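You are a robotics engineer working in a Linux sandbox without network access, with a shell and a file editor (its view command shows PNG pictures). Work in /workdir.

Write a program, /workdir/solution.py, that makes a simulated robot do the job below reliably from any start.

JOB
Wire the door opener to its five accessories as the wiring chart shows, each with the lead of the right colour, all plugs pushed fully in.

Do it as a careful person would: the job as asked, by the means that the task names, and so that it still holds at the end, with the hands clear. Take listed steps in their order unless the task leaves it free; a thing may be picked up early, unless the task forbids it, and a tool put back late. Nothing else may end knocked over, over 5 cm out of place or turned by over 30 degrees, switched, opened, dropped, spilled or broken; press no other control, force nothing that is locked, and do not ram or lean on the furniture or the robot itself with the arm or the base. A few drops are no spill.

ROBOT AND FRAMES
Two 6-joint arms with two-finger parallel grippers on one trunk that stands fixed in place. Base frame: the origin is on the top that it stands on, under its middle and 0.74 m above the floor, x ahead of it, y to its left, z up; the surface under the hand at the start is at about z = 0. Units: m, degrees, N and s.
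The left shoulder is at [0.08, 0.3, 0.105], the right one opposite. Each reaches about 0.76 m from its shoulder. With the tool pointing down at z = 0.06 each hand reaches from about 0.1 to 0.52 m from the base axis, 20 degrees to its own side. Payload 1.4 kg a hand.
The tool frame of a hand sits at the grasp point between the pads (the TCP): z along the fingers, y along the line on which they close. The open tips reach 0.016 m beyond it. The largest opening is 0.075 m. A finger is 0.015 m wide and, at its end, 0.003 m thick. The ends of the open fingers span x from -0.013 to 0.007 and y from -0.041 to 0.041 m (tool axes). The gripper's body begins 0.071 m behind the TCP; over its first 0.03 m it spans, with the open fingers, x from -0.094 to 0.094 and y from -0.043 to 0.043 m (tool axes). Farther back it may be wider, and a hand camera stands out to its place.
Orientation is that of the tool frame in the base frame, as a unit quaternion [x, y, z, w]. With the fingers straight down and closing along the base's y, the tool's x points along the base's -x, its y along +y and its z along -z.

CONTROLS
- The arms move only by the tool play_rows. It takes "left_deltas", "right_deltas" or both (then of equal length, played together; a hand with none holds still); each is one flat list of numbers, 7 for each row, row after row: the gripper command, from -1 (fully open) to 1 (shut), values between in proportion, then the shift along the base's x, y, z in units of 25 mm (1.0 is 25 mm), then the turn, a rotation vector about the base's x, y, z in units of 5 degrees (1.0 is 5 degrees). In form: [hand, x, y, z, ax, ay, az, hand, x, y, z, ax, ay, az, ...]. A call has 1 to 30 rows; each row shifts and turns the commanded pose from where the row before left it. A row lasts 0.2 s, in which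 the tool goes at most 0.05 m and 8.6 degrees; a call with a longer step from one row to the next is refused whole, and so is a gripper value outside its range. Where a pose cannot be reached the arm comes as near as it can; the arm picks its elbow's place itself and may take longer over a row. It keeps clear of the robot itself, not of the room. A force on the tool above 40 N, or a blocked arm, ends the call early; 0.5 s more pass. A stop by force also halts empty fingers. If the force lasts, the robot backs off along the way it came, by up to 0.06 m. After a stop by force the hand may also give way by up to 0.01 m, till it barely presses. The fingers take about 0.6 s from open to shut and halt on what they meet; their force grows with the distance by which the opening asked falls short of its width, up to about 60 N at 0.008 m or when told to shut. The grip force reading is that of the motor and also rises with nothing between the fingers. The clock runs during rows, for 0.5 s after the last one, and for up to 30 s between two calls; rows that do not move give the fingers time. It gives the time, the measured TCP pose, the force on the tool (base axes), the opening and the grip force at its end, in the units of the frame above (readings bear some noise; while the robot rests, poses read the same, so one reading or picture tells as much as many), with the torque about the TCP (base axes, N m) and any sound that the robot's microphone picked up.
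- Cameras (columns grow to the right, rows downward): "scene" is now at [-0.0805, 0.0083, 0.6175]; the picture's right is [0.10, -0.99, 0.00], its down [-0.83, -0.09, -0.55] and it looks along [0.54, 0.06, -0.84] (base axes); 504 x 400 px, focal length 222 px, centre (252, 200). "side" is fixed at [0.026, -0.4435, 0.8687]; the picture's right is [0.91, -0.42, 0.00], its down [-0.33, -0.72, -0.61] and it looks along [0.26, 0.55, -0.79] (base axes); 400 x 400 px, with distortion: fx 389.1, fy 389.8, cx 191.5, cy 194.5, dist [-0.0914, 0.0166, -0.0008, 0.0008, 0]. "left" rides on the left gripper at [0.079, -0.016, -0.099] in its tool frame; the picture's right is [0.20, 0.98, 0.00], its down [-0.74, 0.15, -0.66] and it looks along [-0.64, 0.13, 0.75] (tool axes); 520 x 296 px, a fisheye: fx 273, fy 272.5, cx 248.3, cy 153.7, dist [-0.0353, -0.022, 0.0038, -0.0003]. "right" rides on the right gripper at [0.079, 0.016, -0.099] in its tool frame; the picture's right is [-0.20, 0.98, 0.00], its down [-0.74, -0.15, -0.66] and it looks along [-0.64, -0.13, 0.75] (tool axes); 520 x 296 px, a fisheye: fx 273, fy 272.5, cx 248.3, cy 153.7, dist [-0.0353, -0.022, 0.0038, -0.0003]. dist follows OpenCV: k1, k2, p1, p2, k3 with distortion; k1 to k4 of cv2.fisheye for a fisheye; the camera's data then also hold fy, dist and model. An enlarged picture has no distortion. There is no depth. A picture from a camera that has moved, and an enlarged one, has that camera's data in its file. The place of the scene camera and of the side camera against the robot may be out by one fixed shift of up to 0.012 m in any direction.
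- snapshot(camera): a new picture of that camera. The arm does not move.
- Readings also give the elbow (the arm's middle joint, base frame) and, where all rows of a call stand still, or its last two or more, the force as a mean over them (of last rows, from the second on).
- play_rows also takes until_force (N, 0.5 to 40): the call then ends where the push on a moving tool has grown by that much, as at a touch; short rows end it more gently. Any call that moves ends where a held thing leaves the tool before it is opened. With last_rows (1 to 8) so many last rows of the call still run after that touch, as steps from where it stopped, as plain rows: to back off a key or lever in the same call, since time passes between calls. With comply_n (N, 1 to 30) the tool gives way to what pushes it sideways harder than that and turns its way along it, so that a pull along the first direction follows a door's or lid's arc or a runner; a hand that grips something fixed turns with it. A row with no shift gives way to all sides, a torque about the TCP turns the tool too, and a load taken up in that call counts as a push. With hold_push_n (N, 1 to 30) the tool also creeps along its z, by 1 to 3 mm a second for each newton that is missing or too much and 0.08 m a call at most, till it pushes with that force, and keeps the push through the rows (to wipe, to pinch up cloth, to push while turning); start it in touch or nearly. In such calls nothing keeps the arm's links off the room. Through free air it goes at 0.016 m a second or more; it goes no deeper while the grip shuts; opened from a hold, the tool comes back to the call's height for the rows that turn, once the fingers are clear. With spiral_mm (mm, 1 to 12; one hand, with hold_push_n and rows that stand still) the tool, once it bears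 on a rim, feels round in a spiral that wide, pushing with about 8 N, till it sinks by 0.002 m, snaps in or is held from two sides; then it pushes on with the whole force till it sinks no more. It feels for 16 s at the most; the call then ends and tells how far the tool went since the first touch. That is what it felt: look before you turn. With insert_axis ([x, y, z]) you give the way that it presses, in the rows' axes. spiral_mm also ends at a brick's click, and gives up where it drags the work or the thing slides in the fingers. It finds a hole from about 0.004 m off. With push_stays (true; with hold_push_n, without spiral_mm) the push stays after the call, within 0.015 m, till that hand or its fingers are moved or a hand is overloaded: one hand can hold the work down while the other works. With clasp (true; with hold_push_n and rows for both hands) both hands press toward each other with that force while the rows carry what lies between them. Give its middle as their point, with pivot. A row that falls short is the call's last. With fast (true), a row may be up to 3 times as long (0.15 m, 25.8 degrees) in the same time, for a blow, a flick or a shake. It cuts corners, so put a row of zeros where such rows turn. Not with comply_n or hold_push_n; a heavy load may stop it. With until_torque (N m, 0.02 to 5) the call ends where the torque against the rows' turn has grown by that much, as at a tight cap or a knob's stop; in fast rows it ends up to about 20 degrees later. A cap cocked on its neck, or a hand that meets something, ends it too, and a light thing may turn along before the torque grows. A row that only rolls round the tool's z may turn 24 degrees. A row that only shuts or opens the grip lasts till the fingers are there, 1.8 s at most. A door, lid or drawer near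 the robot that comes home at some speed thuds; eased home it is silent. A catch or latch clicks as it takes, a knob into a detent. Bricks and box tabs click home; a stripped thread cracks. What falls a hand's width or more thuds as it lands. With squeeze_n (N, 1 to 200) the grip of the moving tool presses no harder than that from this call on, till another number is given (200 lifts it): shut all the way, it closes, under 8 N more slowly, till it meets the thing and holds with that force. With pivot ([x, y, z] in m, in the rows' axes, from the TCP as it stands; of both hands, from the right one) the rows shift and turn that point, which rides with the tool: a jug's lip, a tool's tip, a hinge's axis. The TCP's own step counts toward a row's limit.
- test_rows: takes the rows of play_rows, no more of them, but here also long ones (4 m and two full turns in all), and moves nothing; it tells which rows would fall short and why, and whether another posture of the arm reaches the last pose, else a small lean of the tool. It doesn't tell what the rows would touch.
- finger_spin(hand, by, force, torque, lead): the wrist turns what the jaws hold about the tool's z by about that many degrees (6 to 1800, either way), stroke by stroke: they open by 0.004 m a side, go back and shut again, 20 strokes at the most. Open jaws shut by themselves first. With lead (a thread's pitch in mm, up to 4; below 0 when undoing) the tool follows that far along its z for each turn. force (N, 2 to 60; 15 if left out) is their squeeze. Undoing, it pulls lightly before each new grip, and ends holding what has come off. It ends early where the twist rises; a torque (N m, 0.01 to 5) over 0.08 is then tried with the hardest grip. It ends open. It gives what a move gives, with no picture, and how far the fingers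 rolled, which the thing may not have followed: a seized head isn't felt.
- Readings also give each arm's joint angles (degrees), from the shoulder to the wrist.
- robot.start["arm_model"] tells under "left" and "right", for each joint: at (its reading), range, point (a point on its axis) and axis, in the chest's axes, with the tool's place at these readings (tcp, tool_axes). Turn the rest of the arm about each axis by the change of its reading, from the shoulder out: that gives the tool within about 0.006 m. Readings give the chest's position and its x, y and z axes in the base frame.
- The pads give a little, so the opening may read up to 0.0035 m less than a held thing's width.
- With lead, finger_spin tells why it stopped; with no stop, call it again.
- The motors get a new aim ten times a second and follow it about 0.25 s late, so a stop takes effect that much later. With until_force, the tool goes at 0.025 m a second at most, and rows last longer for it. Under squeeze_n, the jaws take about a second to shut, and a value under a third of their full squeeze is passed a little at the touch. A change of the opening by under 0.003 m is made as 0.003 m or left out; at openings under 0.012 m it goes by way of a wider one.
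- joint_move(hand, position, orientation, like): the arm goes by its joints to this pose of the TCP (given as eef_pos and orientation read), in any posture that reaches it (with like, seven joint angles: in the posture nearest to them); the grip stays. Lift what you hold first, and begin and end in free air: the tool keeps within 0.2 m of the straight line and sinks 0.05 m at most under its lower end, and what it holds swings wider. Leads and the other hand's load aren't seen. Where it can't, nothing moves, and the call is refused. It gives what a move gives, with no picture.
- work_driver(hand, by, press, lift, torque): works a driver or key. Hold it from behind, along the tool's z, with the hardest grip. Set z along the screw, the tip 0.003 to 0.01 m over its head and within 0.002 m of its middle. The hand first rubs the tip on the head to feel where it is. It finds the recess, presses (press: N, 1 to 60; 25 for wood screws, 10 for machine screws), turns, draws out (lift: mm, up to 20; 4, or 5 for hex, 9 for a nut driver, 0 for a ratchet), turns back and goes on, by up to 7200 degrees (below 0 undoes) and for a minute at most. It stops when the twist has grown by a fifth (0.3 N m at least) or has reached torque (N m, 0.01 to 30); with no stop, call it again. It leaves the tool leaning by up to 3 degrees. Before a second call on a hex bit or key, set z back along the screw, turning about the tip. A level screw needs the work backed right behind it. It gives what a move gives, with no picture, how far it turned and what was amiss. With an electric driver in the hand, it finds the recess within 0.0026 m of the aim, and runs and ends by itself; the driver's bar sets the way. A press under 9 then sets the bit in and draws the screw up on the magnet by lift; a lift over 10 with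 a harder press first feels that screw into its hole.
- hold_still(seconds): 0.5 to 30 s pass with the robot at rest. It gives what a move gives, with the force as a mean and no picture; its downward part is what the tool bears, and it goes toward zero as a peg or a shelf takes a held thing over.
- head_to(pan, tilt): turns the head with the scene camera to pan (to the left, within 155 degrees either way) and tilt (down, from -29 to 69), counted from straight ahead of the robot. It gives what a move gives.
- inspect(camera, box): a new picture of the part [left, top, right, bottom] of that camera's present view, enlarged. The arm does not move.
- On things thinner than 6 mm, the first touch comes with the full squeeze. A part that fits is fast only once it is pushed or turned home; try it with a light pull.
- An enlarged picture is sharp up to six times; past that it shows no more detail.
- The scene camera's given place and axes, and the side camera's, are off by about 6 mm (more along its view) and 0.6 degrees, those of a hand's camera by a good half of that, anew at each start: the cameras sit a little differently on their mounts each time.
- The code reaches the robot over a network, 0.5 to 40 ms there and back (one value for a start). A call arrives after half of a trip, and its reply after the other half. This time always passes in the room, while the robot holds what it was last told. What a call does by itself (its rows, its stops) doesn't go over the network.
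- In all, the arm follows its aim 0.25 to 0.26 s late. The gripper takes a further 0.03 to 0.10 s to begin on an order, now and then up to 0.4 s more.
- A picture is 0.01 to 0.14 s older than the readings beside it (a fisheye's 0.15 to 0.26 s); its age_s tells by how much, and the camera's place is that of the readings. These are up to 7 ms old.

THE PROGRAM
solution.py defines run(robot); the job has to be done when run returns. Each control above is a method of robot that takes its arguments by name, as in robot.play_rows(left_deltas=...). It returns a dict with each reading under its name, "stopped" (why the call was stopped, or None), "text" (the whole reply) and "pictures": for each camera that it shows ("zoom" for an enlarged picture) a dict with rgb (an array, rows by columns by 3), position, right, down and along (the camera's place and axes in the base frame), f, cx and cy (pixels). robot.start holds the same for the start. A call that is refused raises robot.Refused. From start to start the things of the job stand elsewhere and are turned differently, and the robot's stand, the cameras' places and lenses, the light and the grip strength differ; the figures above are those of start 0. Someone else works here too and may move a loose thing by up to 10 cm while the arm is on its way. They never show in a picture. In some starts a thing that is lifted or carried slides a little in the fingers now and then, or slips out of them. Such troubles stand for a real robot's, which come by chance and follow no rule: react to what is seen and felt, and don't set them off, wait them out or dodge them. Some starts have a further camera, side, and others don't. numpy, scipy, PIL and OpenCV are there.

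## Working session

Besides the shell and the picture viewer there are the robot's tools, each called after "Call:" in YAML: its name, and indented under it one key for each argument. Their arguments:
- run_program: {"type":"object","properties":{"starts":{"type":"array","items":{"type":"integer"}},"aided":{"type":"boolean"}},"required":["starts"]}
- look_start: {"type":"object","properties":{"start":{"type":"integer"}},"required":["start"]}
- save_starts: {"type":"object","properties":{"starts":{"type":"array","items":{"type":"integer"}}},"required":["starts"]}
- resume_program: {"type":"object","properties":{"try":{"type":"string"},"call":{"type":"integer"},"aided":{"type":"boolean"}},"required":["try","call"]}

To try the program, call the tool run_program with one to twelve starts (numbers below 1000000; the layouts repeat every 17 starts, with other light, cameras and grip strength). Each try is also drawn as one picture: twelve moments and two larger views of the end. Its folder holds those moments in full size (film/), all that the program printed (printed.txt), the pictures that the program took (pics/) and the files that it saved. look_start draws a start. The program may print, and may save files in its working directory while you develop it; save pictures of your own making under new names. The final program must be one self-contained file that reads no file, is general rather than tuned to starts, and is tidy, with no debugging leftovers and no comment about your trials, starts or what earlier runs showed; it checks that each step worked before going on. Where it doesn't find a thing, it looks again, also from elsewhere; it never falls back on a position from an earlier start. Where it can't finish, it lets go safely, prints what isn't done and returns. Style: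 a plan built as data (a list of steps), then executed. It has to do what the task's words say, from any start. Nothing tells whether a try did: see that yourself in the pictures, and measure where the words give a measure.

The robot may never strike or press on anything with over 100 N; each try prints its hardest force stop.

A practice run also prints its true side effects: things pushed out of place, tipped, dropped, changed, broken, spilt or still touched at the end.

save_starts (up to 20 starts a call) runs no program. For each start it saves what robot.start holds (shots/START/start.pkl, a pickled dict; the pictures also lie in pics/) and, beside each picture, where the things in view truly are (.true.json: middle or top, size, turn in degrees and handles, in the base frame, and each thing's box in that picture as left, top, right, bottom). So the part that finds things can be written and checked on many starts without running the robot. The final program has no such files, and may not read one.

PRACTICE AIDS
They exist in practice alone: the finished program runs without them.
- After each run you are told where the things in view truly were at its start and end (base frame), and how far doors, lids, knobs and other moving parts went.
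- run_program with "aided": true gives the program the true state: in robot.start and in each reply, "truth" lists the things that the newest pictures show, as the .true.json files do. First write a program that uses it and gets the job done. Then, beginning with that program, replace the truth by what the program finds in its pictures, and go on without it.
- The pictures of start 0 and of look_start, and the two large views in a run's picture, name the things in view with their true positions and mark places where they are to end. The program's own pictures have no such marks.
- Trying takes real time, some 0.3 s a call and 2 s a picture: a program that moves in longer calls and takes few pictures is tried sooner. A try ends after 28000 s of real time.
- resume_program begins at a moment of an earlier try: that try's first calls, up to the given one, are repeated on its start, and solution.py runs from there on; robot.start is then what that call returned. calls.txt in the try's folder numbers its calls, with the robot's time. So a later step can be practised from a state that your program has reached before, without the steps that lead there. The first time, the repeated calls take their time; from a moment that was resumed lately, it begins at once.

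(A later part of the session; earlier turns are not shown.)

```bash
        above = [point * [1, 1, 0] + UP * (height + offset[2]) for point in (start - away, centre)]
        poses = [(start - away + UP * 0.02, start_axes), (above[0], start_axes), (above[1], axes), (centre, axes)]
        return arm.line([held.tool_for(*pose) for pose in poses], step=0.02)

    def lay_down(self, centre, axes):
        """Lay the held plug on the table at this pose (as the head sees it) and let go."""
        arm = self.held.arm
        lowest = HALF_WIDTH + self.offset(arm, centre)[2]
        place = (centre + self.offset(arm, centre)) * [1, 1, 0] + UP * lowest
        arm.move(self.carry(arm, place, axes, 0.05))
        self.let_go(arm)

    def let_go(self, arm):
        arm.fingers(RELEASE)
        self.held = None
        arm.shift(UP * 0.032 - self.bench.axes[:, 0] * 0.025, tries=1)

    def shift_plug(self, colour, centre, axes, name):
        """Move a plug that lies awkwardly to a free place from which it can be taken for plugging."""
        bench = self.bench
        socket = bench.sockets[name]
        along = np.linspace(socket[1], centre[1], 5)
        places = [np.array([socket[0] - back, y + aside, HALF_WIDTH])
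                  for y in along for back in (0.1, 0.08, 0.12) for aside in (0, 0.03, -0.03)]
        others = [p for c, seen in self.last_seen.items() for p in seen if np.linalg.norm(p - centre) > 0.02]
        places.sort(key=lambda p: np.linalg.norm(p - centre) + sum(max(0.06 - np.linalg.norm(p - o), 0) for o in others) * 8)
        for grasp in SHIFTING:
            for arm in sorted(self.arms, key=lambda a: np.linalg.norm(a.points[0] - centre)):
                if not self.can_take(arm, centre, axes, grasp):
                    continue
                for place in places:
                    if self.can_take(arm, place, bench.axes, grasp) and self.server(place, bench.axes, name):
                        note("shift plug", arm.side, grasp, place * 1000)  #DBG
                        self.take(arm, colour, centre, axes, grasp)
                        self.lay_down(place, bench.axes)
                        self.park(arm)
                        return
        raise Trouble(f"neither hand gets to the {colour} plug")

    def server(self, centre, axes, name):
        """The arm best placed to bring a plug from this pose straight to a socket, or None."""
        able = [arm for arm in self.arms if self.can_serve(arm, name) and self.can_take(arm, centre, axes, PLUGGING)]
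        socket = self.bench.sockets[name]
        return min(able, default=None, key=lambda arm: np.linalg.norm(socket - arm.points[0]) * 2
                   + np.linalg.norm(centre - arm.points[0]))

    # ------------------------------------------------ plugging in

    def insert(self, name):
        """Steer the held plug's pin into a socket by sight and push it home."""
        held, arm = self.held, self.held.arm
        socket, axes = self.sighted[arm][name]
        inward = axes[:, 0]
        peek = np.array([-0.026, -0.005 * arm.outward, -0.004])      # from here the ring shows between the fingers

        def go(place, tries=1):
            arm.shift(socket + axes @ place - arm.position - arm.axes @ held.tip, held.tip, tries=tries)

        def look(search, depth_spread):
            view = arm.look((socket + held.pose()[0]) / 2, 0.028)
            held.check(view)
            hidden = held.hides(view)
            rings = find_rings(view, socket, axes, (-0.02, 0.02), (-0.02, 0.02), hidden) if search else []
            guess = rings[0][1] if rings else socket
            centre, _, match = fit_ring(view, guess, axes, (0.003, depth_spread, 0.004), 0.0025, hidden)
            keep(view, "aim " + name, tint=arm.tint)  #DBG
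            note("   ring", len(rings), (centre - socket) @ axes * 1000, match, "tip", (arm.position + arm.axes @ held.tip - centre) @ axes * 1000, truth(held.colour))  #DBG
            return centre if match > (0.4 if search else 0.12) else None

        final = arm.solve(*held.tool_for(socket - inward * TIP, axes))
        if final is None:
            raise Trouble(f"cannot bring the plug square to {name}")
        position, tool, _ = arm.forward(arm.shifted(final, axes @ peek, held.tip))
        arm.move(self.carry(arm, position + tool @ held.centre, tool @ held.axes, CARRY_HEIGHT))
        for aside in ((0, 0, 0), (-0.008, 0, -0.006), (-0.008, 0.007, -0.003), (-0.008, -0.007, -0.003)):
            if any(aside):
                go(peek + aside)
            found = look(True, 0.003)
            if found is not None:
                break
        else:
            raise Trouble(f"lost sight of the socket of {name}")
        socket = found
        arm.snapped = False
        for nudge in NUDGES:
            aim = np.r_[0.0, nudge] * 0.001
            for stand_off in (0.013, 0.006):
                go(aim - [stand_off, 0, 0])
                found = look(False, 0.0005)
                socket = socket if found is None else found
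            go(aim - [0.001, 0, 0], 2)
            go(aim + [0.005, 0, 0])
            note("   touch", (arm.position + arm.axes @ held.tip - socket) @ axes * 1000, truth(held.colour))  #DBG
            for force in (6, PUSHES[0]):
                arm.push(inward * force, held.tip)
            arm.relax()
            touch = arm.position + arm.axes @ held.tip
            if arm.snapped or self.holds_fast(arm):
                break
            # The pin met the face beside the hole, and that tells how far away the face really is.
            sight_line = socket - arm.position - arm.axes @ arm.camera_at
            note("   MISS", (touch - socket) @ axes * 1000)  #DBG
            socket = socket + sight_line * np.clip((touch - socket) @ inward, -0.008, 0.008) / (sight_line @ inward)
        else:
            raise Trouble(f"the pin did not find the hole of {name}")
        for force in PUSHES[1:]:
            if arm.snapped:
                break
            arm.push(inward * force, held.tip)
            note("   push", force, np.array(arm.reply.get(arm.side + "_mean force", arm.force)), truth(held.colour))  #DBG
        arm.relax()
        if not arm.snapped:
            raise Trouble(f"the plug did not snap home in {name}")

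    def holds_fast(self, arm):
        """A light tug with the wrist: does the plug stay where it is?"""
        before = arm.q.copy()
        arm.play([before + deg([0, 0, 0, 2.5, 0, 0])], 2)
        note("   tug", np.degrees(arm.q - before))  #DBG
        return arm.q[3] - before[3] < deg(1.0)

    def plug_in(self, colour, name, other_end):
        """Take a loose plug of this colour and push it home in this socket."""
        bench = self.bench
        count = 1 if other_end in self.seated else 2
        side = np.sign(bench.sockets[name][1] - bench.sockets[other_end][1])
        for _ in range(3):
            for arm in self.arms:
                self.park(arm)
            plugs = []

            def attempt():
                plugs[:] = bench.loose_plugs(colour, count, np.mean(self.last_seen[colour], 0))
                return plugs

            bench.search(attempt, f"a loose {colour} plug")
            self.last_seen[colour] = [centre for centre, _ in plugs]
            centre, axes = max(plugs, key=lambda plug: side * plug[0][1])
            arm = self.server(centre, axes, name)
            if arm is not None:
                break
            self.shift_plug(colour, centre, axes, name)
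        else:
            raise Trouble(f"could not lay the {colour} plug ready")
        self.sight(arm, name)
        self.take(arm, colour, centre, axes, PLUGGING)
        self.insert(name)
        self.seated[name] = colour
        self.let_go(arm)
        self.last_seen[colour] = [p for p in self.last_seen[colour] if p is not centre] or [centre]

    def recover(self):
        """After a step has failed: lay down what is held and get the hands out of the way."""
        if self.held is not None:
            arm = self.held.arm
            arm.relax()
            centre, axes = self.held.pose()
            if arm.gap > 0.004 and centre[2] - self.offset(arm, centre)[2] > 0.02 and not self.holds_fast(arm):
                back = max(self.bench.local(centre - self.offset(arm, centre))[0] + 0.1, 0)
                self.lay_down(centre - self.offset(arm, centre) - self.bench.axes[:, 0] * back, axes)
            else:
                self.let_go(arm)
        if self.bench.sockets:
            for arm in self.arms:
                self.park(arm)

    # ------------------------------------------------ the plan

    def wiring_plan(self):
        bench, steps = self.bench, []
        for _, colour, _ in bench.chart:
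            self.last_seen[colour] = [c for c, _ in bench.loose_plugs(colour, 2, np.zeros(3))] or [np.zeros(3)]
        for number, colour, accessory in bench.chart:
            ends = sorted([f"port {number}", accessory], key=lambda n: bench.sockets[n][1])
            plugs = sorted(self.last_seen[colour], key=lambda p: p[1])
            strain = [abs(np.linalg.norm(bench.sockets[n] - p) - 0.17) for n, p in zip(ends, (plugs[-1], plugs[0]))]
            first, second = ends if strain[0] < strain[1] else ends[::-1]
            steps += [(f"plug the {colour} lead into {a}", self.plug_in, (colour, a, b))
                      for a, b in ((first, second), (second, first))]
        return steps


def execute(job, plan):
    """Carry out the steps; one that fails is tried again. Gives what was left undone."""
    undone = []
    for title, action, arguments in plan:
        for _ in range(ATTEMPTS):
            note("==", title, REC.last.get("time"))  #DBG
            try:
                action(*arguments)
                break
            except Trouble as trouble:
                reason = trouble
                note("TROUBLE", trouble); print("trouble:", title, trouble)  #DBG
                job.recover()
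        else:
            undone.append(f"{title} ({reason})")
    return undone


def run(robot):
    job = Job(robot)
    preparation = [(f"get the {arm.side} arm ready", job.ready_arm, (arm,)) for arm in job.arms]
    preparation.append(("read the chart and find the sockets", job.survey, ()))
    undone = execute(job, preparation)
    if not undone:
        undone = execute(job, job.wiring_plan())
    job.recover()
    note("shown", job.bench.plugged(job.seated))  #DBG
    for step in undone:
        print("Not done:", step)
E
sed -i '1i import collections' src/a_geom.py
python3 - <<'E'
s=open('/workdir/src/z_dev.py').read()
s=s.replace("class Recorder:","""def truth(colour):
    T=[t for t in REC.last.get('truth',[]) if t['name']==colour+' plug' and t['centre'][2]>0.03]
    return ' '.join('%d,%d,%d/%d/%d'%(*np.round(np.array(t['centre'])*1000),t['yaw']+90,t['tilt']-90) for t in T)
class Recorder:""").replace("        self.robot, self.calls, self.start","        self.last = robot.start\n        self.robot, self.calls, self.start").replace("cv2.imencode('.png', np.uint8(view.image[:, :, ::-1]))","cv2.imencode('.jpg', np.uint8(view.image[:, :, ::-1]), [cv2.IMWRITE_JPEG_QUALITY, 97])").replace("state={k: v for k, v in view.__dict__.items() if k != 'image'}","state={k: v for k, v in view.__dict__.items() if k != 'image'}")
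open('/workdir/src/z_dev.py','w').write(s)
E
cat > mk.sh <<'E'
#!/bin/bash
cd /workdir; cat src/[a-w]_*.py "$@" src/z_dev.py > solution.py; python3 -m py_compile solution.py
E
./mk.sh; df -h /workdir | tail -1; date
```

```text
/dev/vda        252G  1.9G   80G   3% /
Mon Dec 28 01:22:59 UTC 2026
```

Call:
run_program:
  starts: [0]
  aided: true

```text
start 0: the program ran to its end; ended at 503 s after 383 calls; force stops 0; side effects: none; picture: runs/016_start0/film.png
truly, at the start (base frame, m): yellow lead middle [0.161, 0.079, 0.003]; yellow plug middle [0.261, 0.04, 0.008], turned -83.0 degrees; yellow plug middle [0.25, 0.139, 0.008], turned -83.0 degrees; white lead middle [0.222, 0.265, 0.003]; white plug middle [0.319, 0.217, 0.008], turned -89.0 degrees; white plug middle [0.316, 0.317, 0.008], turned -89.0 degrees; red lead middle [0.215, -0.102, 0.003]; red plug middle [0.321, -0.087, 0.008], turned -110.0 degrees; red plug middle [0.287, -0.181, 0.008], turned -110.0 degrees; purple lead middle [0.254, 0.071, 0.003]; purple plug middle [0.336, 0.142, 0.008], turned -77.0 degrees; purple plug middle [0.358, 0.044, 0.008], turned -77.0 degrees; orange lead middle [0.275, -0.207, 0.003]; orange plug middle [0.373, -0.163, 0.008], turned -94.0 degrees; orange plug middle [0.366, -0.263, 0.008], turned -94.0 degrees; wiring chart middle [0.66, 0.119, 0.168], turned -85.0 degrees
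truly, at the end (base frame, m): yellow lead middle [0.226, 0.231, 0.005]; yellow plug middle [0.305, 0.112, 0.008], turned -142.0 degrees; yellow plug middle [0.309, 0.322, 0.012], turned -78.0 degrees; white lead middle [0.273, 0.35, 0.003]; white plug middle [0.333, 0.341, 0.008], turned -70.0 degrees; white plug middle [0.313, 0.253, 0.008], turned -173.0 degrees; red lead middle [0.215, -0.102, 0.003]; red plug middle [0.321, -0.087, 0.008], turned -110.0 degrees; red plug middle [0.287, -0.181, 0.008], turned -110.0 degrees; purple lead middle [0.261, 0.071, 0.003]; purple plug middle [0.34, 0.143, 0.008], turned -75.0 degrees; purple plug middle [0.366, 0.046, 0.008], turned -77.0 degrees; orange lead middle [0.275, -0.207, 0.003]; orange plug middle [0.373, -0.163, 0.008], turned -94.0 degrees; orange plug middle [0.366, -0.263, 0.008], turned -94.0 degrees; wiring chart middle [0.66, 0.119, 0.168], turned -85.0 degrees
trouble: plug the white lead into port 1 lost sight of the socket of port 1
trouble: plug the white lead into port 1 lost sight of the socket of port 1
trouble: plug the white lead into port 1 lost sight of the socket of port 1
trouble: plug the white lead into port 1 lost sight of the socket of port 1
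trouble: plug the white lead into BEAM RECEIVER lost sight of the socket of BEAM RECEIVER
trouble: plug the white lead into BEAM RECEIVER lost sight of the socket of BEAM RECEIVER
trouble: plug the white lead into BEAM RECEIVER lost sight of the socket of BEAM RECEIVER
trouble: plug the white lead into BEAM RECEIVER lost sight of the socket of BEAM RECEIVER
trouble: plug the yellow lead into port 2 lost sight of the socket of port 2
trouble: plug the yellow lead into port 2 lost sight of the socket of port 2
trouble: plug the yellow lead into port 2 lost sight of the socket of port 2
trouble: plug the yellow lead into port 2 lost sight of the socket of port 2
trouble: plug the yellow lead into BEAM SENDER lost sight of the socket of BEAM SENDER
trouble: plug the yellow lead into BEAM SENDER lost sight of the socket of BEAM SENDER
, line 1132, in lay_down
    self.let_go(arm)
    ~~~~~~~~~~~^^^^^
  File "solution.py", line 1137, in let_go
    arm.shift(UP * 0.032 - self.bench.axes[:, 0] * 0.025, tries=1)
    ~~~~~~~~~^^^^^^^^^^^^^^^^^^^^^^^^^^^^^^^^^^^^^^^^^^^^^^^^^^^^^
  File "solution.py", line 264, in shift
    self.move(self.between([self.shifted(self.q, shift, point)], 0.008), 1)
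    ~~~~~~~~~^^^^^^^^^^^^^^^^^^^^^^^^^^^^^^^^^^^^^^^^^^^^^^^^^^^^^^^^^^^^^^
  File "solution.py", line 258, in move
    raise Trouble(f"the {self.side} arm could not make its move")
<run_path>.Trouble: the left arm could not make its move
```

```bash
cd /workdir; R=$(ls -d runs/* | tail -1); echo $R; cat $R/notes.txt | grep -v "shift left\|\[view" | cut -c1-150 | head -120
```

```text
runs/016_start0
== get the left arm ready 0.00
mount left [-1.3  0.1  0.2]
== get the right arm ready 6.80
mount right [-1.0  1.5  1.9]
== read the chart and find the sockets 13.40
[(np.int64(1), 'white', 'BEAM RECEIVER'), (np.int64(2), 'yellow', 'BEAM SENDER'), (np.int64(4), 'red', 'WALL BUTTON'), (np.int64(5), 'purple', 'KEYPAD
loose white 0.70 [321.5 202.9   7.5] 0.00 0.65 [318.3 302.8   7.5] 0.00
loose yellow 0.79 [251.8 125.2   7.5] 12.00 0.77 [263.4  26.6   7.5] 12.00
loose red 0.79 [ 323.2 -100.8    7.5] -24.00 0.66 [ 290.3 -195.3    7.5] -24.00
loose purple 0.85 [338.9 127.2   7.5] 12.00 0.83 [362.6  30.0   7.5] 12.00
loose orange 0.82 [ 370.3 -279.0    7.5] 0.00 0.79 [ 376.9 -178.1    7.5] 0.00
== plug the white lead into port 1 None
loose white 0.70 [321.7 203.2   7.5] 0.00 0.65 [318.0 302.8   7.5] 0.00
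sight BEAM RECEIVER [-1.7 10.9  3.5] [ 0.0 -2.2 -0.7] 1.00
sight port 1 [-1.0 -2.7  0.7] [-0.0 -0.8 -1.3] 1.00
find 0.91 [ 3.6  1.6 -0.6] [323.6 215.7  10.5] [-0.6 -0.1  0.4] 0.95
track [-1.7 -0.3 -1.2] [-0.2  0.2  0.3] 0.91
track [ 0.8  1.1 -1.0] [-0.2 -0.2  0.1] 0.92
grip 14.30 [-4.6  0.0 17.4] [0.0 0.0 0.0]
   held [-5.2  0.5 16.8] [ 0.1  0.3 -0.2] 0.75
   ring 0 [0.0 0.0 0.0] 0.00 tip [-27.2  -6.1  -3.7] 361,144,45/-3/-1
   slid? 0.40 0.33
   held [-4.5  0.4 17.4] [ 0.1  0.0 -0.1] 0.40
   ring 0 [0.0 0.0 0.0] 0.00 tip [-31.1  -4.5  -8.4] 357,146,40/-3/-1
   slid? 0.20 0.25
   held [-4.5  0.2 17.4] [-0.0  0.0 -0.0] 0.20
   ring 0 [0.0 0.0 0.0] 0.00 tip [-34.2   1.1  -8.2] 353,150,40/-2/-1
   slid? 0.25 0.18
   held [-4.5  0.2 17.4] [-0.0  0.0 -0.0] 0.25
   ring 0 [0.0 0.0 0.0] 0.00 tip [-34.9 -11.6  -6.2] 353,140,42/-4/-1
TROUBLE lost sight of the socket of port 1
   tug [-0.1  0.0 -0.0  2.0 -0.1 -0.0]
== plug the white lead into port 1 57.40
loose white 0.76 [324.1 131.8   7.5] 0.00 0.72 [322.8 295.1   7.5] 24.00
find 0.76 [-2.7 -2.2  7.9] [318.6 137.8  19.7] [-0.9 -7.2 -8.8] 0.64
track [-5.7 -1.1  4.9] [  3.0 -11.0 -10.0] 0.89
track [ 1.6  1.8 -1.0] [  3.4 -11.1  -9.6] 0.89
grip 14.10 [-5.6  0.0 16.5] [ 0.0 -3.6  0.0]
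   slid? 0.41 0.50
   held [-5.6  0.1 16.5] [-0.0 -3.6 -0.0] 0.41
   ring 0 [0.0 0.0 0.0] 0.00 tip [-28.4  -4.1  -5.3] 360,145,43/-3/1
   slid? 0.33 0.33
   held [-5.6  0.2 16.4] [ 0.1 -3.6 -0.0] 0.33
   ring 0 [0.0 0.0 0.0] 0.00 tip [-32.7  -4.4 -10.3] 357,147,38/-3/0
   slid? 0.39 0.38
   held [-5.6  0.2 16.4] [ 0.1 -3.6 -0.0] 0.39
   ring 0 [0.0 0.0 0.0] 0.00 tip [-34.0   1.0  -5.5] 355,150,42/-3/1
   slid? 0.33 0.38
   held [-5.6  0.2 16.4] [ 0.0 -3.6 -0.0] 0.33
   ring 0 [0.0 0.0 0.0] 0.00 tip [-33.2 -13.9  -5.4] 356,138,43/-4/1
TROUBLE lost sight of the socket of port 1
   tug [ 0.0 -0.0  0.0  1.8 -0.0  0.0]
== plug the white lead into port 1 90.10
loose white 0.76 [323.1 126.9   7.5] -12.00 0.72 [324.7 291.8   7.5] 24.00
find 0.78 [-2.8 -2.1  9.1] [317.6 133.0  20.9] [ -0.2  -1.6 -13.0] 0.61
track [-5.3  0.9  2.7] [  3.3 -10.3 -11.3] 0.95
track [ 1.3  2.6 -0.3] [  4.1 -10.2 -10.2] 0.95
track [ 0.7 -0.5 -0.5] [  3.5 -10.8 -10.8] 0.94
grip 14.10 [-8.1 -0.0 15.9] [ 0.0 -8.5  0.0]
   slid? 0.43 0.43
   held [-8.2 -0.1 15.9] [ 0.2 -8.5  0.0] 0.43
   ring 0 [0.0 0.0 0.0] 0.00 tip [-26.2  -4.6  -3.9] 363,144,45/-2/2
   slid? 0.21 0.21
   held [-8.2 -0.2 15.9] [-0.0 -8.6  0.0] 0.21
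   ring 0 [0.0 0.0 0.0] 0.00 tip [-33.8  -6.9 -10.1] 356,144,39/-3/1
   slid? 0.29 0.29
   held [-8.2 -0.1 15.9] [-0.0 -8.6  0.0] 0.29
   ring 0 [0.0 0.0 0.0] 0.00 tip [-33.5   2.5  -8.8] 356,151,40/-2/1
   slid? 0.36 0.31
   held [-8.2 -0.1 15.9] [ 0.1 -8.5  0.0] 0.36
   ring 0 [0.0 0.0 0.0] 0.00 tip [-31.7 -12.6  -4.2] 358,139,44/-3/2
TROUBLE lost sight of the socket of port 1
   tug [ 0.0  0.0 -0.0  1.7 -0.0  0.0]
== plug the white lead into port 1 124.80
loose white 0.80 [320.0 131.7   7.5] 0.00 0.73 [324.8 286.8   7.5] 24.00
find 0.82 [-20.0  -3.0  -4.4] [297.3 136.9   7.4] [-2.6 -1.7  2.7] 0.47
track [ 0.9 -0.8  3.8] [-5.1 -1.7  4.0] 0.36
find 0.68 [ 18.5 -10.0  -2.4] [315.8 126.9   5.0] [-1.1 -2.8  0.0] 0.54
track [-0.1  0.6  0.0] [-0.7 -0.4 -3.2] 0.16
find 0.76 [-0.7 12.5  5.4] [315.2 139.4  10.4] [-0.2  2.9 12.5] 0.51
track [ 0.1 -0.4 -0.8] [-0.2  2.3 12.7] 0.42
find 0.67 [ 3.3 -5.4 10.5] [318.5 134.0  20.9] [  1.9  -8.6 -10.1] 0.67
track [-3.5 -0.4  0.7] [  3.3 -12.4 -12.4] 0.86
grip 14.30 [-5.5 -0.0 12.7] [  0.0 -10.4   0.0]
   slid? 0.38 0.38
   held [-5.5  0.1 12.7] [  0.1 -10.4  -0.0] 0.38
   ring 0 [0.0 0.0 0.0] 0.00 tip [-25.7  -4.1  -7.0] 363,145,43/-2/-1
   slid? 0.19 0.19
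   held [-5.5  0.2 12.7] [  0.0 -10.4  -0.0] 0.19
   ring 0 [0.0 0.0 0.0] 0.00 tip [-33.1  -3.5 -11.5] 357,147,38/-2/-2
   slid? 0.25 0.25
   held [-5.5  0.2 12.7] [  0.1 -10.4  -0.0] 0.25
   ring 0 [0.0 0.0 0.0] 0.00 tip [-34.1   2.5  -6.7] 355,151,43/-2/-1
   slid? 0.25 0.25
   held [-5.5  0.1 12.7] [  0.1 -10.4  -0.0] 0.25
   ring 0 [0.0 0.0 0.0] 0.00 tip [-33.7 -12.9  -8.1] 356,139,42/-4/-1
TROUBLE lost sight of the socket of port 1
   tug [-0.0 -0.1 -0.0  2.0  0.0 -0.0]
== plug the white lead into BEAM RECEIVER 161.60
loose white 0.81 [322.2 129.4   7.5] 0.00 0.73 [323.8 282.4   7.5] 24.00
find 0.90 [ 4.4  4.7 -1.3] [326.5 298.1   9.8] [-0.2 -0.4 21.9] 0.94
track [-1.5  0.6 -0.5] [-0.1  0.2 22.4] 0.95
track [ 0.4  0.6 -1.2] [ 0.5 -0.2 22.1] 0.95
track [ 0.1  0.3 -0.1] [ 0.3 -0.4 22.2] 0.94
track [-0.3  0.1 -0.1] [ 0.4 -0.3 22.2] 0.95
grip 14.10 [-1.7  0.0 14.8] [ 0.0 -0.4  0.0]
   slid? 0.40 0.94
   held [-5.9  0.3 18.1] [ 0.3  8.4 -0.0] 0.94
   ring 0 [0.0 0.0 0.0] 0.00 tip [-22.8  -4.9 -10.5] 366,240,41/-1/2
   held [-5.9  0.4 18.1] [ 0.3  8.4 -0.1] 0.80
   ring 0 [0.0 0.0 0.0] 0.00 tip [-31.5  -5.8  -6.0] 357,240,44/-2/3
   held [-5.9  0.4 18.1] [ 0.3  8.4 -0.1] 0.80
   ring 0 [0.0 0.0 0.0] 0.00 tip [-33.2   4.9  -6.5] 355,248,44/0/3
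   slid? 0.30 0.30
   held [-5.9  0.4 18.1] [ 0.3  8.4 -0.0] 0.30
   ring 0 [0.0 0.0 0.0] 0.00 tip [-33.1 -11.6  -8.5] 355,235,42/-3/3
TROUBLE lost sight of the socket of BEAM RECEIVER
   tug [-0.1  0.0  0.0  2.3 -0.0  0.0]
== plug the white lead into BEAM RECEIVER 195.70
loose white 0.82 [314.4 130.2   7.5] 0.00 0.68 [315.3 222.0   7.5] 0.00
```

```bash
cd /workdir && ls -la src && cat mk.sh && cat src/a_geom.py src/b_arm.py
```

```text
total 112
drwxr-xr-x 2 agent agent  4096 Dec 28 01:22 .
drwxr-xr-x 9 agent agent  4096 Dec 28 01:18 ..
-rw-r--r-- 1 agent agent  3908 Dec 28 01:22 a_geom.py
-rw-r--r-- 1 agent agent 10949 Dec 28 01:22 b_arm.py
-rw-r--r-- 1 agent agent 15683 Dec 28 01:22 c_vision.py
-rw-r--r-- 1 agent agent  5184 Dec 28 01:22 d_text.py
-rw-r--r-- 1 agent agent  6395 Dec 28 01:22 e_bench.py
-rw-r--r-- 1 agent agent 24240 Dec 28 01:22 f_job.py
-rw-r--r-- 1 agent agent  3577 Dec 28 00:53 x1.py
-rw-r--r-- 1 agent agent  4745 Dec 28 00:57 x2.py
-rw-r--r-- 1 agent agent  5894 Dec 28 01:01 x3.py
-rw-r--r-- 1 agent agent  1420 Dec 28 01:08 x4.py
-rw-r--r-- 1 agent agent  1322 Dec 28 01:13 x5.py
-rw-r--r-- 1 agent agent  1776 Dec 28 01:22 z_dev.py
#!/bin/bash
cd /workdir; cat src/[a-w]_*.py "$@" src/z_dev.py > solution.py; python3 -m py_compile solution.py
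import collections
import functools
import itertools

import cv2
import numpy as np
from scipy.optimize import linear_sum_assignment
from scipy.spatial.transform import Rotation

UP = np.array([0.0, 0.0, 1.0])
deg = np.radians


# ---------------------------------------------------------------- geometry

def rot(vector):
    return cv2.Rodrigues(np.asarray(vector, float))[0]


def rotvec(matrix):
    return Rotation.from_matrix(matrix).as_rotvec()


def unit(v):
    return v / np.linalg.norm(v, axis=-1, keepdims=True)


def heading(yaw):
    return np.array([np.cos(yaw), np.sin(yaw), 0.0])


def yaw_of(v):
    return np.arctan2(v[1], v[0])


def wrap(angle):
    return (angle + np.pi) % (2 * np.pi) - np.pi


def leaning(lean):
    """Tool axes with the fingers pointing down and, by `lean`, along +x."""
    return rot([0, -lean, 0]) @ np.diag([-1.0, 1.0, -1.0])


def sample(image, uv):
    """Bilinear samples of an image at the pixels uv (any shape, last axis 2)."""
    flat = np.asarray(uv, np.float32).reshape(-1, uv.shape[-2], 2)
    values = cv2.remap(image, flat, None, cv2.INTER_LINEAR, borderMode=cv2.BORDER_REPLICATE)
    return values.reshape(uv.shape[:-1] + image.shape[2:])


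class View:
    """A picture with its camera, placed at (position, axes) if these are given."""

    def __init__(self, picture, position=None, axes=None):
        self.image = picture["rgb"].astype(np.float32)
        self.size = np.array(self.image.shape[1::-1])
        given = np.array([picture["right"], picture["down"], picture["along"]]).T
        self.position = np.array(picture["position"] if position is None else position, float)
        self.axes = Rotation.from_matrix(given).as_matrix() if axes is None else axes
        self.focal = np.array([picture["f"], picture.get("fy", picture["f"])])
        self.centre = np.array([picture["cx"], picture["cy"]]) - 0.5
        self.fisheye = np.array(picture["dist"]) if picture.get("model") == "fisheye" else None

    def _bend(self, angle):
        return np.polyval(np.r_[self.fisheye[::-1], 1.0], angle * angle)

    def project(self, points):
        v = (np.asarray(points) - self.position) @ self.axes
        if self.fisheye is None:
            return v[..., :2] / np.maximum(v[..., 2:], 1e-4) * self.focal + self.centre
        r = np.linalg.norm(v[..., :2], axis=-1, keepdims=True) + 1e-12
        angle = np.minimum(np.arctan2(r, v[..., 2:]), 1.5)
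        return v[..., :2] / r * angle * self._bend(angle) * self.focal + self.centre

    def rays(self, uv):
        m = (np.asarray(uv, float) - self.centre) / self.focal
        if self.fisheye is None:
            return unit(np.concatenate([m, np.ones_like(m[..., :1])], -1)) @ self.axes.T
        r = np.linalg.norm(m, axis=-1, keepdims=True) + 1e-12
        angle = r
        for _ in range(12):
            angle = r / self._bend(angle)
        return np.concatenate([m / r * np.sin(angle), np.cos(angle)], -1) @ self.axes.T

    def hit(self, uv, point, normal=UP):
        """Where the rays through these pixels meet a plane."""
        rays = self.rays(uv)
        return self.position + rays * (((point - self.position) @ normal) / (rays @ normal))[..., None]

    def inside(self, uv, margin=0):
        return np.all((uv >= margin) & (uv <= self.size - 1 - margin), axis=-1)

    def pixels_per_m(self, point):
        return self.focal[0] / np.linalg.norm(point - self.position)


def flatten(view, origin, axes, across, up, pixel):
    """A square-on picture of the plane through origin (axes: into it, leftward, up), as read from the front."""
    u, v = np.meshgrid(np.arange(across[1], across[0], -pixel), np.arange(up[1], up[0], -pixel))
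    points = origin + u[..., None] * axes[:, 1] + v[..., None] * axes[:, 2]
    image = cv2.GaussianBlur(view.image, (0, 0), max(0.3, 0.4 * pixel * view.pixels_per_m(origin)))
    return sample(image, view.project(points)), points

# ---------------------------------------------------------------- arms

JOINTS = [0, 1, 3, 4, 5, 6]
STIFFNESS = np.array([80.0, 80.0, 80.0, 10.0, 10.0, 10.0])    # N m / rad
FRICTION_LAG = deg([0.35, 0.9, 0.85, 0.62, 0.38, 0.43])        # how far a joint trails its aim
WRIST_TORQUE = 4.8                                             # N m that the wrist can bear
FULL_OPENING = 0.075
FINGERTIP = np.array([0.0058, 0.0, 0.016])                     # the fingers' ends, in the tool frame
RAISED = deg([0, 15, 75, 65, 90, 0])
PARKED = deg([-85, 15, 75, 60, 90, 0])


class Trouble(Exception):
    """A step did not work out."""


class Arm:
    """One arm, steered joint by joint so that friction and sag can be made up for."""

    def __init__(self, robot, side):
        self.robot, self.side = robot, side
        start = robot.start
        model = start["arm_model"][side]
        chest = np.array(start["chest position"])
        self.zero = deg(np.array(model["at"])[JOINTS])
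        self.limits = deg(np.array(model["range"])[JOINTS])
        self.points = np.array(model["point"])[JOINTS] + chest
        self.joint_axes = unit(np.array(model["axis"])[JOINTS])
        self.tcp0 = np.array(model["tcp"]) + chest
        self.axes0 = Rotation.from_matrix(np.array(model["tool_axes"]).T).as_matrix()
        self.lens = View(start["pictures"][side])
        self.camera_at = self.axes0.T @ (self.lens.position - self.tcp0)
        self.camera_axes = self.axes0.T @ self.lens.axes
        self.outward = 1.0 if side == "left" else -1.0
        self.tint = np.ones(3)
        self.grip = -1.0
        self.snapped = False
        self.read(start)
        self.aim = self.q.copy()
        self.lag = np.array([-FRICTION_LAG, FRICTION_LAG])

    def forward(self, q):
        """Tool position, tool axes and Jacobian at these joint angles."""
        turn, shift, axes, points = np.eye(3), np.zeros(3), [], []
        for point, axis, angle in zip(self.points, self.joint_axes, q - self.zero):
            axes.append(turn @ axis)
            points.append(turn @ point + shift)
            step = rot(axis * angle)
            shift = shift + turn @ (point - step @ point)
            turn = turn @ step
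        tcp = turn @ self.tcp0 + shift
        axes = np.array(axes)
        return tcp, turn @ self.axes0, np.vstack([np.cross(axes, tcp - np.array(points)).T, axes.T])

    def inverse(self, position, axes, q):
        """Joint angles near q that give this pose, or None."""
        q = q.copy()
        for _ in range(40):
            p, r, jacobian = self.forward(q)
            error = np.r_[position - p, rotvec(axes @ r.T)]
            if np.abs(error).max() < 1e-6:
                return q
            step = np.linalg.solve(jacobian.T @ jacobian + 1e-5 * np.eye(6), jacobian.T @ error)
            q += step * min(1.0, 0.35 / np.abs(step).max())
        return None

    def solve(self, position, axes):
        """A comfortable posture for this pose, or None."""
        wrist = position - 0.2 * axes[:, 2] - self.points[0]
        q = self.inverse(position, axes, np.r_[-self.outward * yaw_of(wrist), deg([10, 110, 40, 90, 0])])
        if q is None or np.hypot(*wrist[:2]) < 0.085:
            return None
        q[5] = wrap(q[5])
        return q if self.margin(q) > deg(5) and q[2] > deg(35) else None

    def shifted(self, q, shift, point=np.zeros(3)):
        """Joint angles that shift a point of the tool while the slack wrist joints stay put."""
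        q = q.copy()
        p, r, _ = self.forward(q)
        goal = p + r @ point + shift
        for _ in range(6):
            p, r, jacobian = self.forward(q)
            lever = jacobian[:3, :3] + np.cross(jacobian[3:, :3].T, r @ point).T
            q[:3] += np.linalg.solve(lever, goal - p - r @ point)
        return q

    def read(self, reply):
        q = deg(np.array(reply[self.side + "_joint angles"])[JOINTS])
        p, _, jacobian = self.forward(q)
        gain = jacobian[:3].T @ np.linalg.inv(jacobian[:3] @ jacobian[:3].T + 0.003 * np.eye(3))
        self.q = q + gain @ (np.array(reply[self.side + "_eef_pos"]) - p)
        self.position, self.axes, self.jacobian = self.forward(self.q)
        self.gap = reply[self.side + "_finger_gap"]
        self.snapped |= "snap" in reply.get("text", "")
        self.force = np.array(reply[self.side + "_ft_force"])  #DBG
        self.reply = reply  #DBG

    def play(self, aims, still=1, **options):
        """Run through these joint aims, one row each. False if the arm was stopped."""
        rows = []
        p0, r0, _ = self.forward(self.aim)
        for aim in aims:
            p, r, _ = self.forward(aim)
            turn = rotvec(r @ r0.T)
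            parts = int(max(np.linalg.norm(p - p0) / 0.048, np.linalg.norm(turn) / deg(8.2))) + 1
            rows += [np.r_[self.grip, (p - p0) / 0.025 / parts, turn / deg(5) / parts]] * parts
            p0, r0 = p, r
        rows += [np.r_[self.grip, np.zeros(6)]] * still
        for first in range(0, len(rows), 30):
            flat = [float(x) for x in np.concatenate(rows[first:first + 30])]
            reply = self.robot.play_rows(**{self.side + "_deltas": flat}, **options)
            self.read(reply)
            if reply["stopped"] or "out of reach" in reply["text"]:
                note("STOP", self.side, reply["text"].split("head pan")[1][20:300].replace("\n", " | "))  #DBG
                self.aim = self.q.copy()
                return False
        if len(aims):
            self.aim = aims[-1].copy()
        return True

    def follow(self, path, still=1):
        """Move along a path of joint angles, leading each joint by its friction lag."""
        start, lead, anchor, aims = self.q.copy(), self.aim - self.q, self.q.copy(), []
        way = np.zeros(6, int)
        for q in path:
            moves = np.abs(q - anchor) > deg(0.04)
            way = np.where(moves, np.sign(q - anchor), way).astype(int)
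            anchor = np.where(moves, q, anchor)
            lead = np.where(way > 0, self.lag[1], np.where(way < 0, self.lag[0], lead))
            aims.append(anchor + lead)
        if not self.play(aims, still):
            return False
        for joint in np.nonzero(way)[0]:
            end = int(way[joint] > 0)
            change = np.clip(self.aim[joint] - self.q[joint] - self.lag[end, joint], -deg(0.4), deg(0.4))
            self.lag[end, joint] += 0.7 * change
            if abs(self.q[joint] - start[joint]) > deg(2):
                self.lag[1 - end, joint] += 0.35 * change
        self.lag = np.clip(self.lag, [-3 * FRICTION_LAG, -FRICTION_LAG], [FRICTION_LAG, 3 * FRICTION_LAG])
        return True

    def between(self, postures, step):
        """Joint path through these postures, in rows of about `step` metres."""
        path = []
        for q0, q1 in zip([self.q] + postures, postures):
            (p0, r0, _), (p1, r1, _) = self.forward(q0), self.forward(q1)
            turn = max(np.abs(q1 - q0).max(), np.linalg.norm(rotvec(r1 @ r0.T)))
            rows = int(max(np.linalg.norm(p1 - p0) / step, turn / deg(6))) + 1
            path += list(np.linspace(q0, q1, rows + 1)[1:])
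        return path

    def move(self, path, still=2):
        if path is None or not self.follow(path, still):
            raise Trouble(f"the {self.side} arm could not make its move")

    def shift(self, shift, point=np.zeros(3), tolerance=0.0005, tries=3):
        """Shift a point of the tool by a small, exact amount."""
        goal = self.position + self.axes @ point + shift
        for _ in range(tries):
            self.move(self.between([self.shifted(self.q, shift, point)], 0.008), 1)
            shift = goal - self.position - self.axes @ point
            note("   shift left", shift * 1000)  #DBG
            if np.linalg.norm(shift) < tolerance:
                break

    def line(self, poses, q=None, step=0.03):
        """Joint path along straight lines through these poses, or None if out of reach."""
        q = self.q if q is None else q
        p0, r0, _ = self.forward(q)
        path = []
        for p1, r1 in poses:
            turn = rotvec(r1 @ r0.T)
            rows = int(max(np.linalg.norm(p1 - p0) / step, np.linalg.norm(turn) / deg(7))) + 1
            for t in np.arange(1, rows + 1) / rows:
                q = self.inverse(p0 + (p1 - p0) * t, rot(turn * t) @ r0, q)
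                if q is None or self.margin(q) < deg(2):
                    return None
                path.append(q)
            p0, r0 = p1, r1
        return path

    def margin(self, q):
        return min((q - self.limits[:, 0]).min(), (self.limits[:, 1] - q).min())

    def push(self, force, point):
        """Press a point of the tool straight ahead with this force, by winding up the soft joints.

        Where the wrist would be overtaxed, a downward part takes the load off it."""
        lever = self.jacobian[:3] + np.cross(self.jacobian[3:].T, self.axes @ point).T
        excess = max(abs(lever[:, 3] @ force) - WRIST_TORQUE, 0.0)
        force = force - UP * min(excess / abs(lever[2, 3]), 0.5 * np.linalg.norm(force))
        self.play(np.linspace(self.aim, self.q + lever.T @ force / STIFFNESS, 4)[1:], 2)

    def relax(self):
        """Stop pressing."""
        self.play(np.linspace(self.aim, self.q, 5)[1:], 1)
        self.play([self.q], 1)

    def fingers(self, gap, rows=3):
        """Ask for this opening; with no rows it is taken up during the next move."""
        self.grip = float(np.clip(1 - 2 * gap / FULL_OPENING, -1, 1))
        self.play([], rows)

    def behind_fingers(self, points):
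        """Which of these points the fingers hide from the hand camera."""
        sight = (points - self.position) @ self.axes - self.camera_at
        hidden = np.zeros(points.shape[:-1], bool)
        near, far = self.gap / 2 + np.array([-0.0003, 0.002, 0.005, 0.008]), self.gap / 2 + np.array([0.0007, 0.003])
        for y in self.outward * np.r_[-near, far]:
            share = (y - self.camera_at[1]) / (sight[..., 1] + 1e-9)
            x, _, z = np.moveaxis(self.camera_at + sight * share[..., None], -1, 0)
            hidden |= ((share > 0) & (share < 1) & (z < 0.0145 + 0.42 * x)
                       & (x < 0.017 - 0.55 * z) & (x > 0.6 * z - 0.018))
        return hidden

    def look(self, point, half):
        """The hand camera's view of `half` metres around a point, in the arm's own reckoning of the base frame."""
        self.lens.position = self.position + self.axes @ self.camera_at
        self.lens.axes = self.axes @ self.camera_axes
        reach = np.clip(half * self.lens.pixels_per_m(point), 44, 147)
        uv = np.clip(self.lens.project(point), reach, self.lens.size - reach)
        box = [int(round(x)) for x in np.r_[uv - reach, uv + reach]]
        reply = self.robot.inspect(camera=self.side, box=box)
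        self.snapped |= "snap" in reply["text"]
        return View(reply["pictures"]["zoom"], self.lens.position, self.lens.axes)
```

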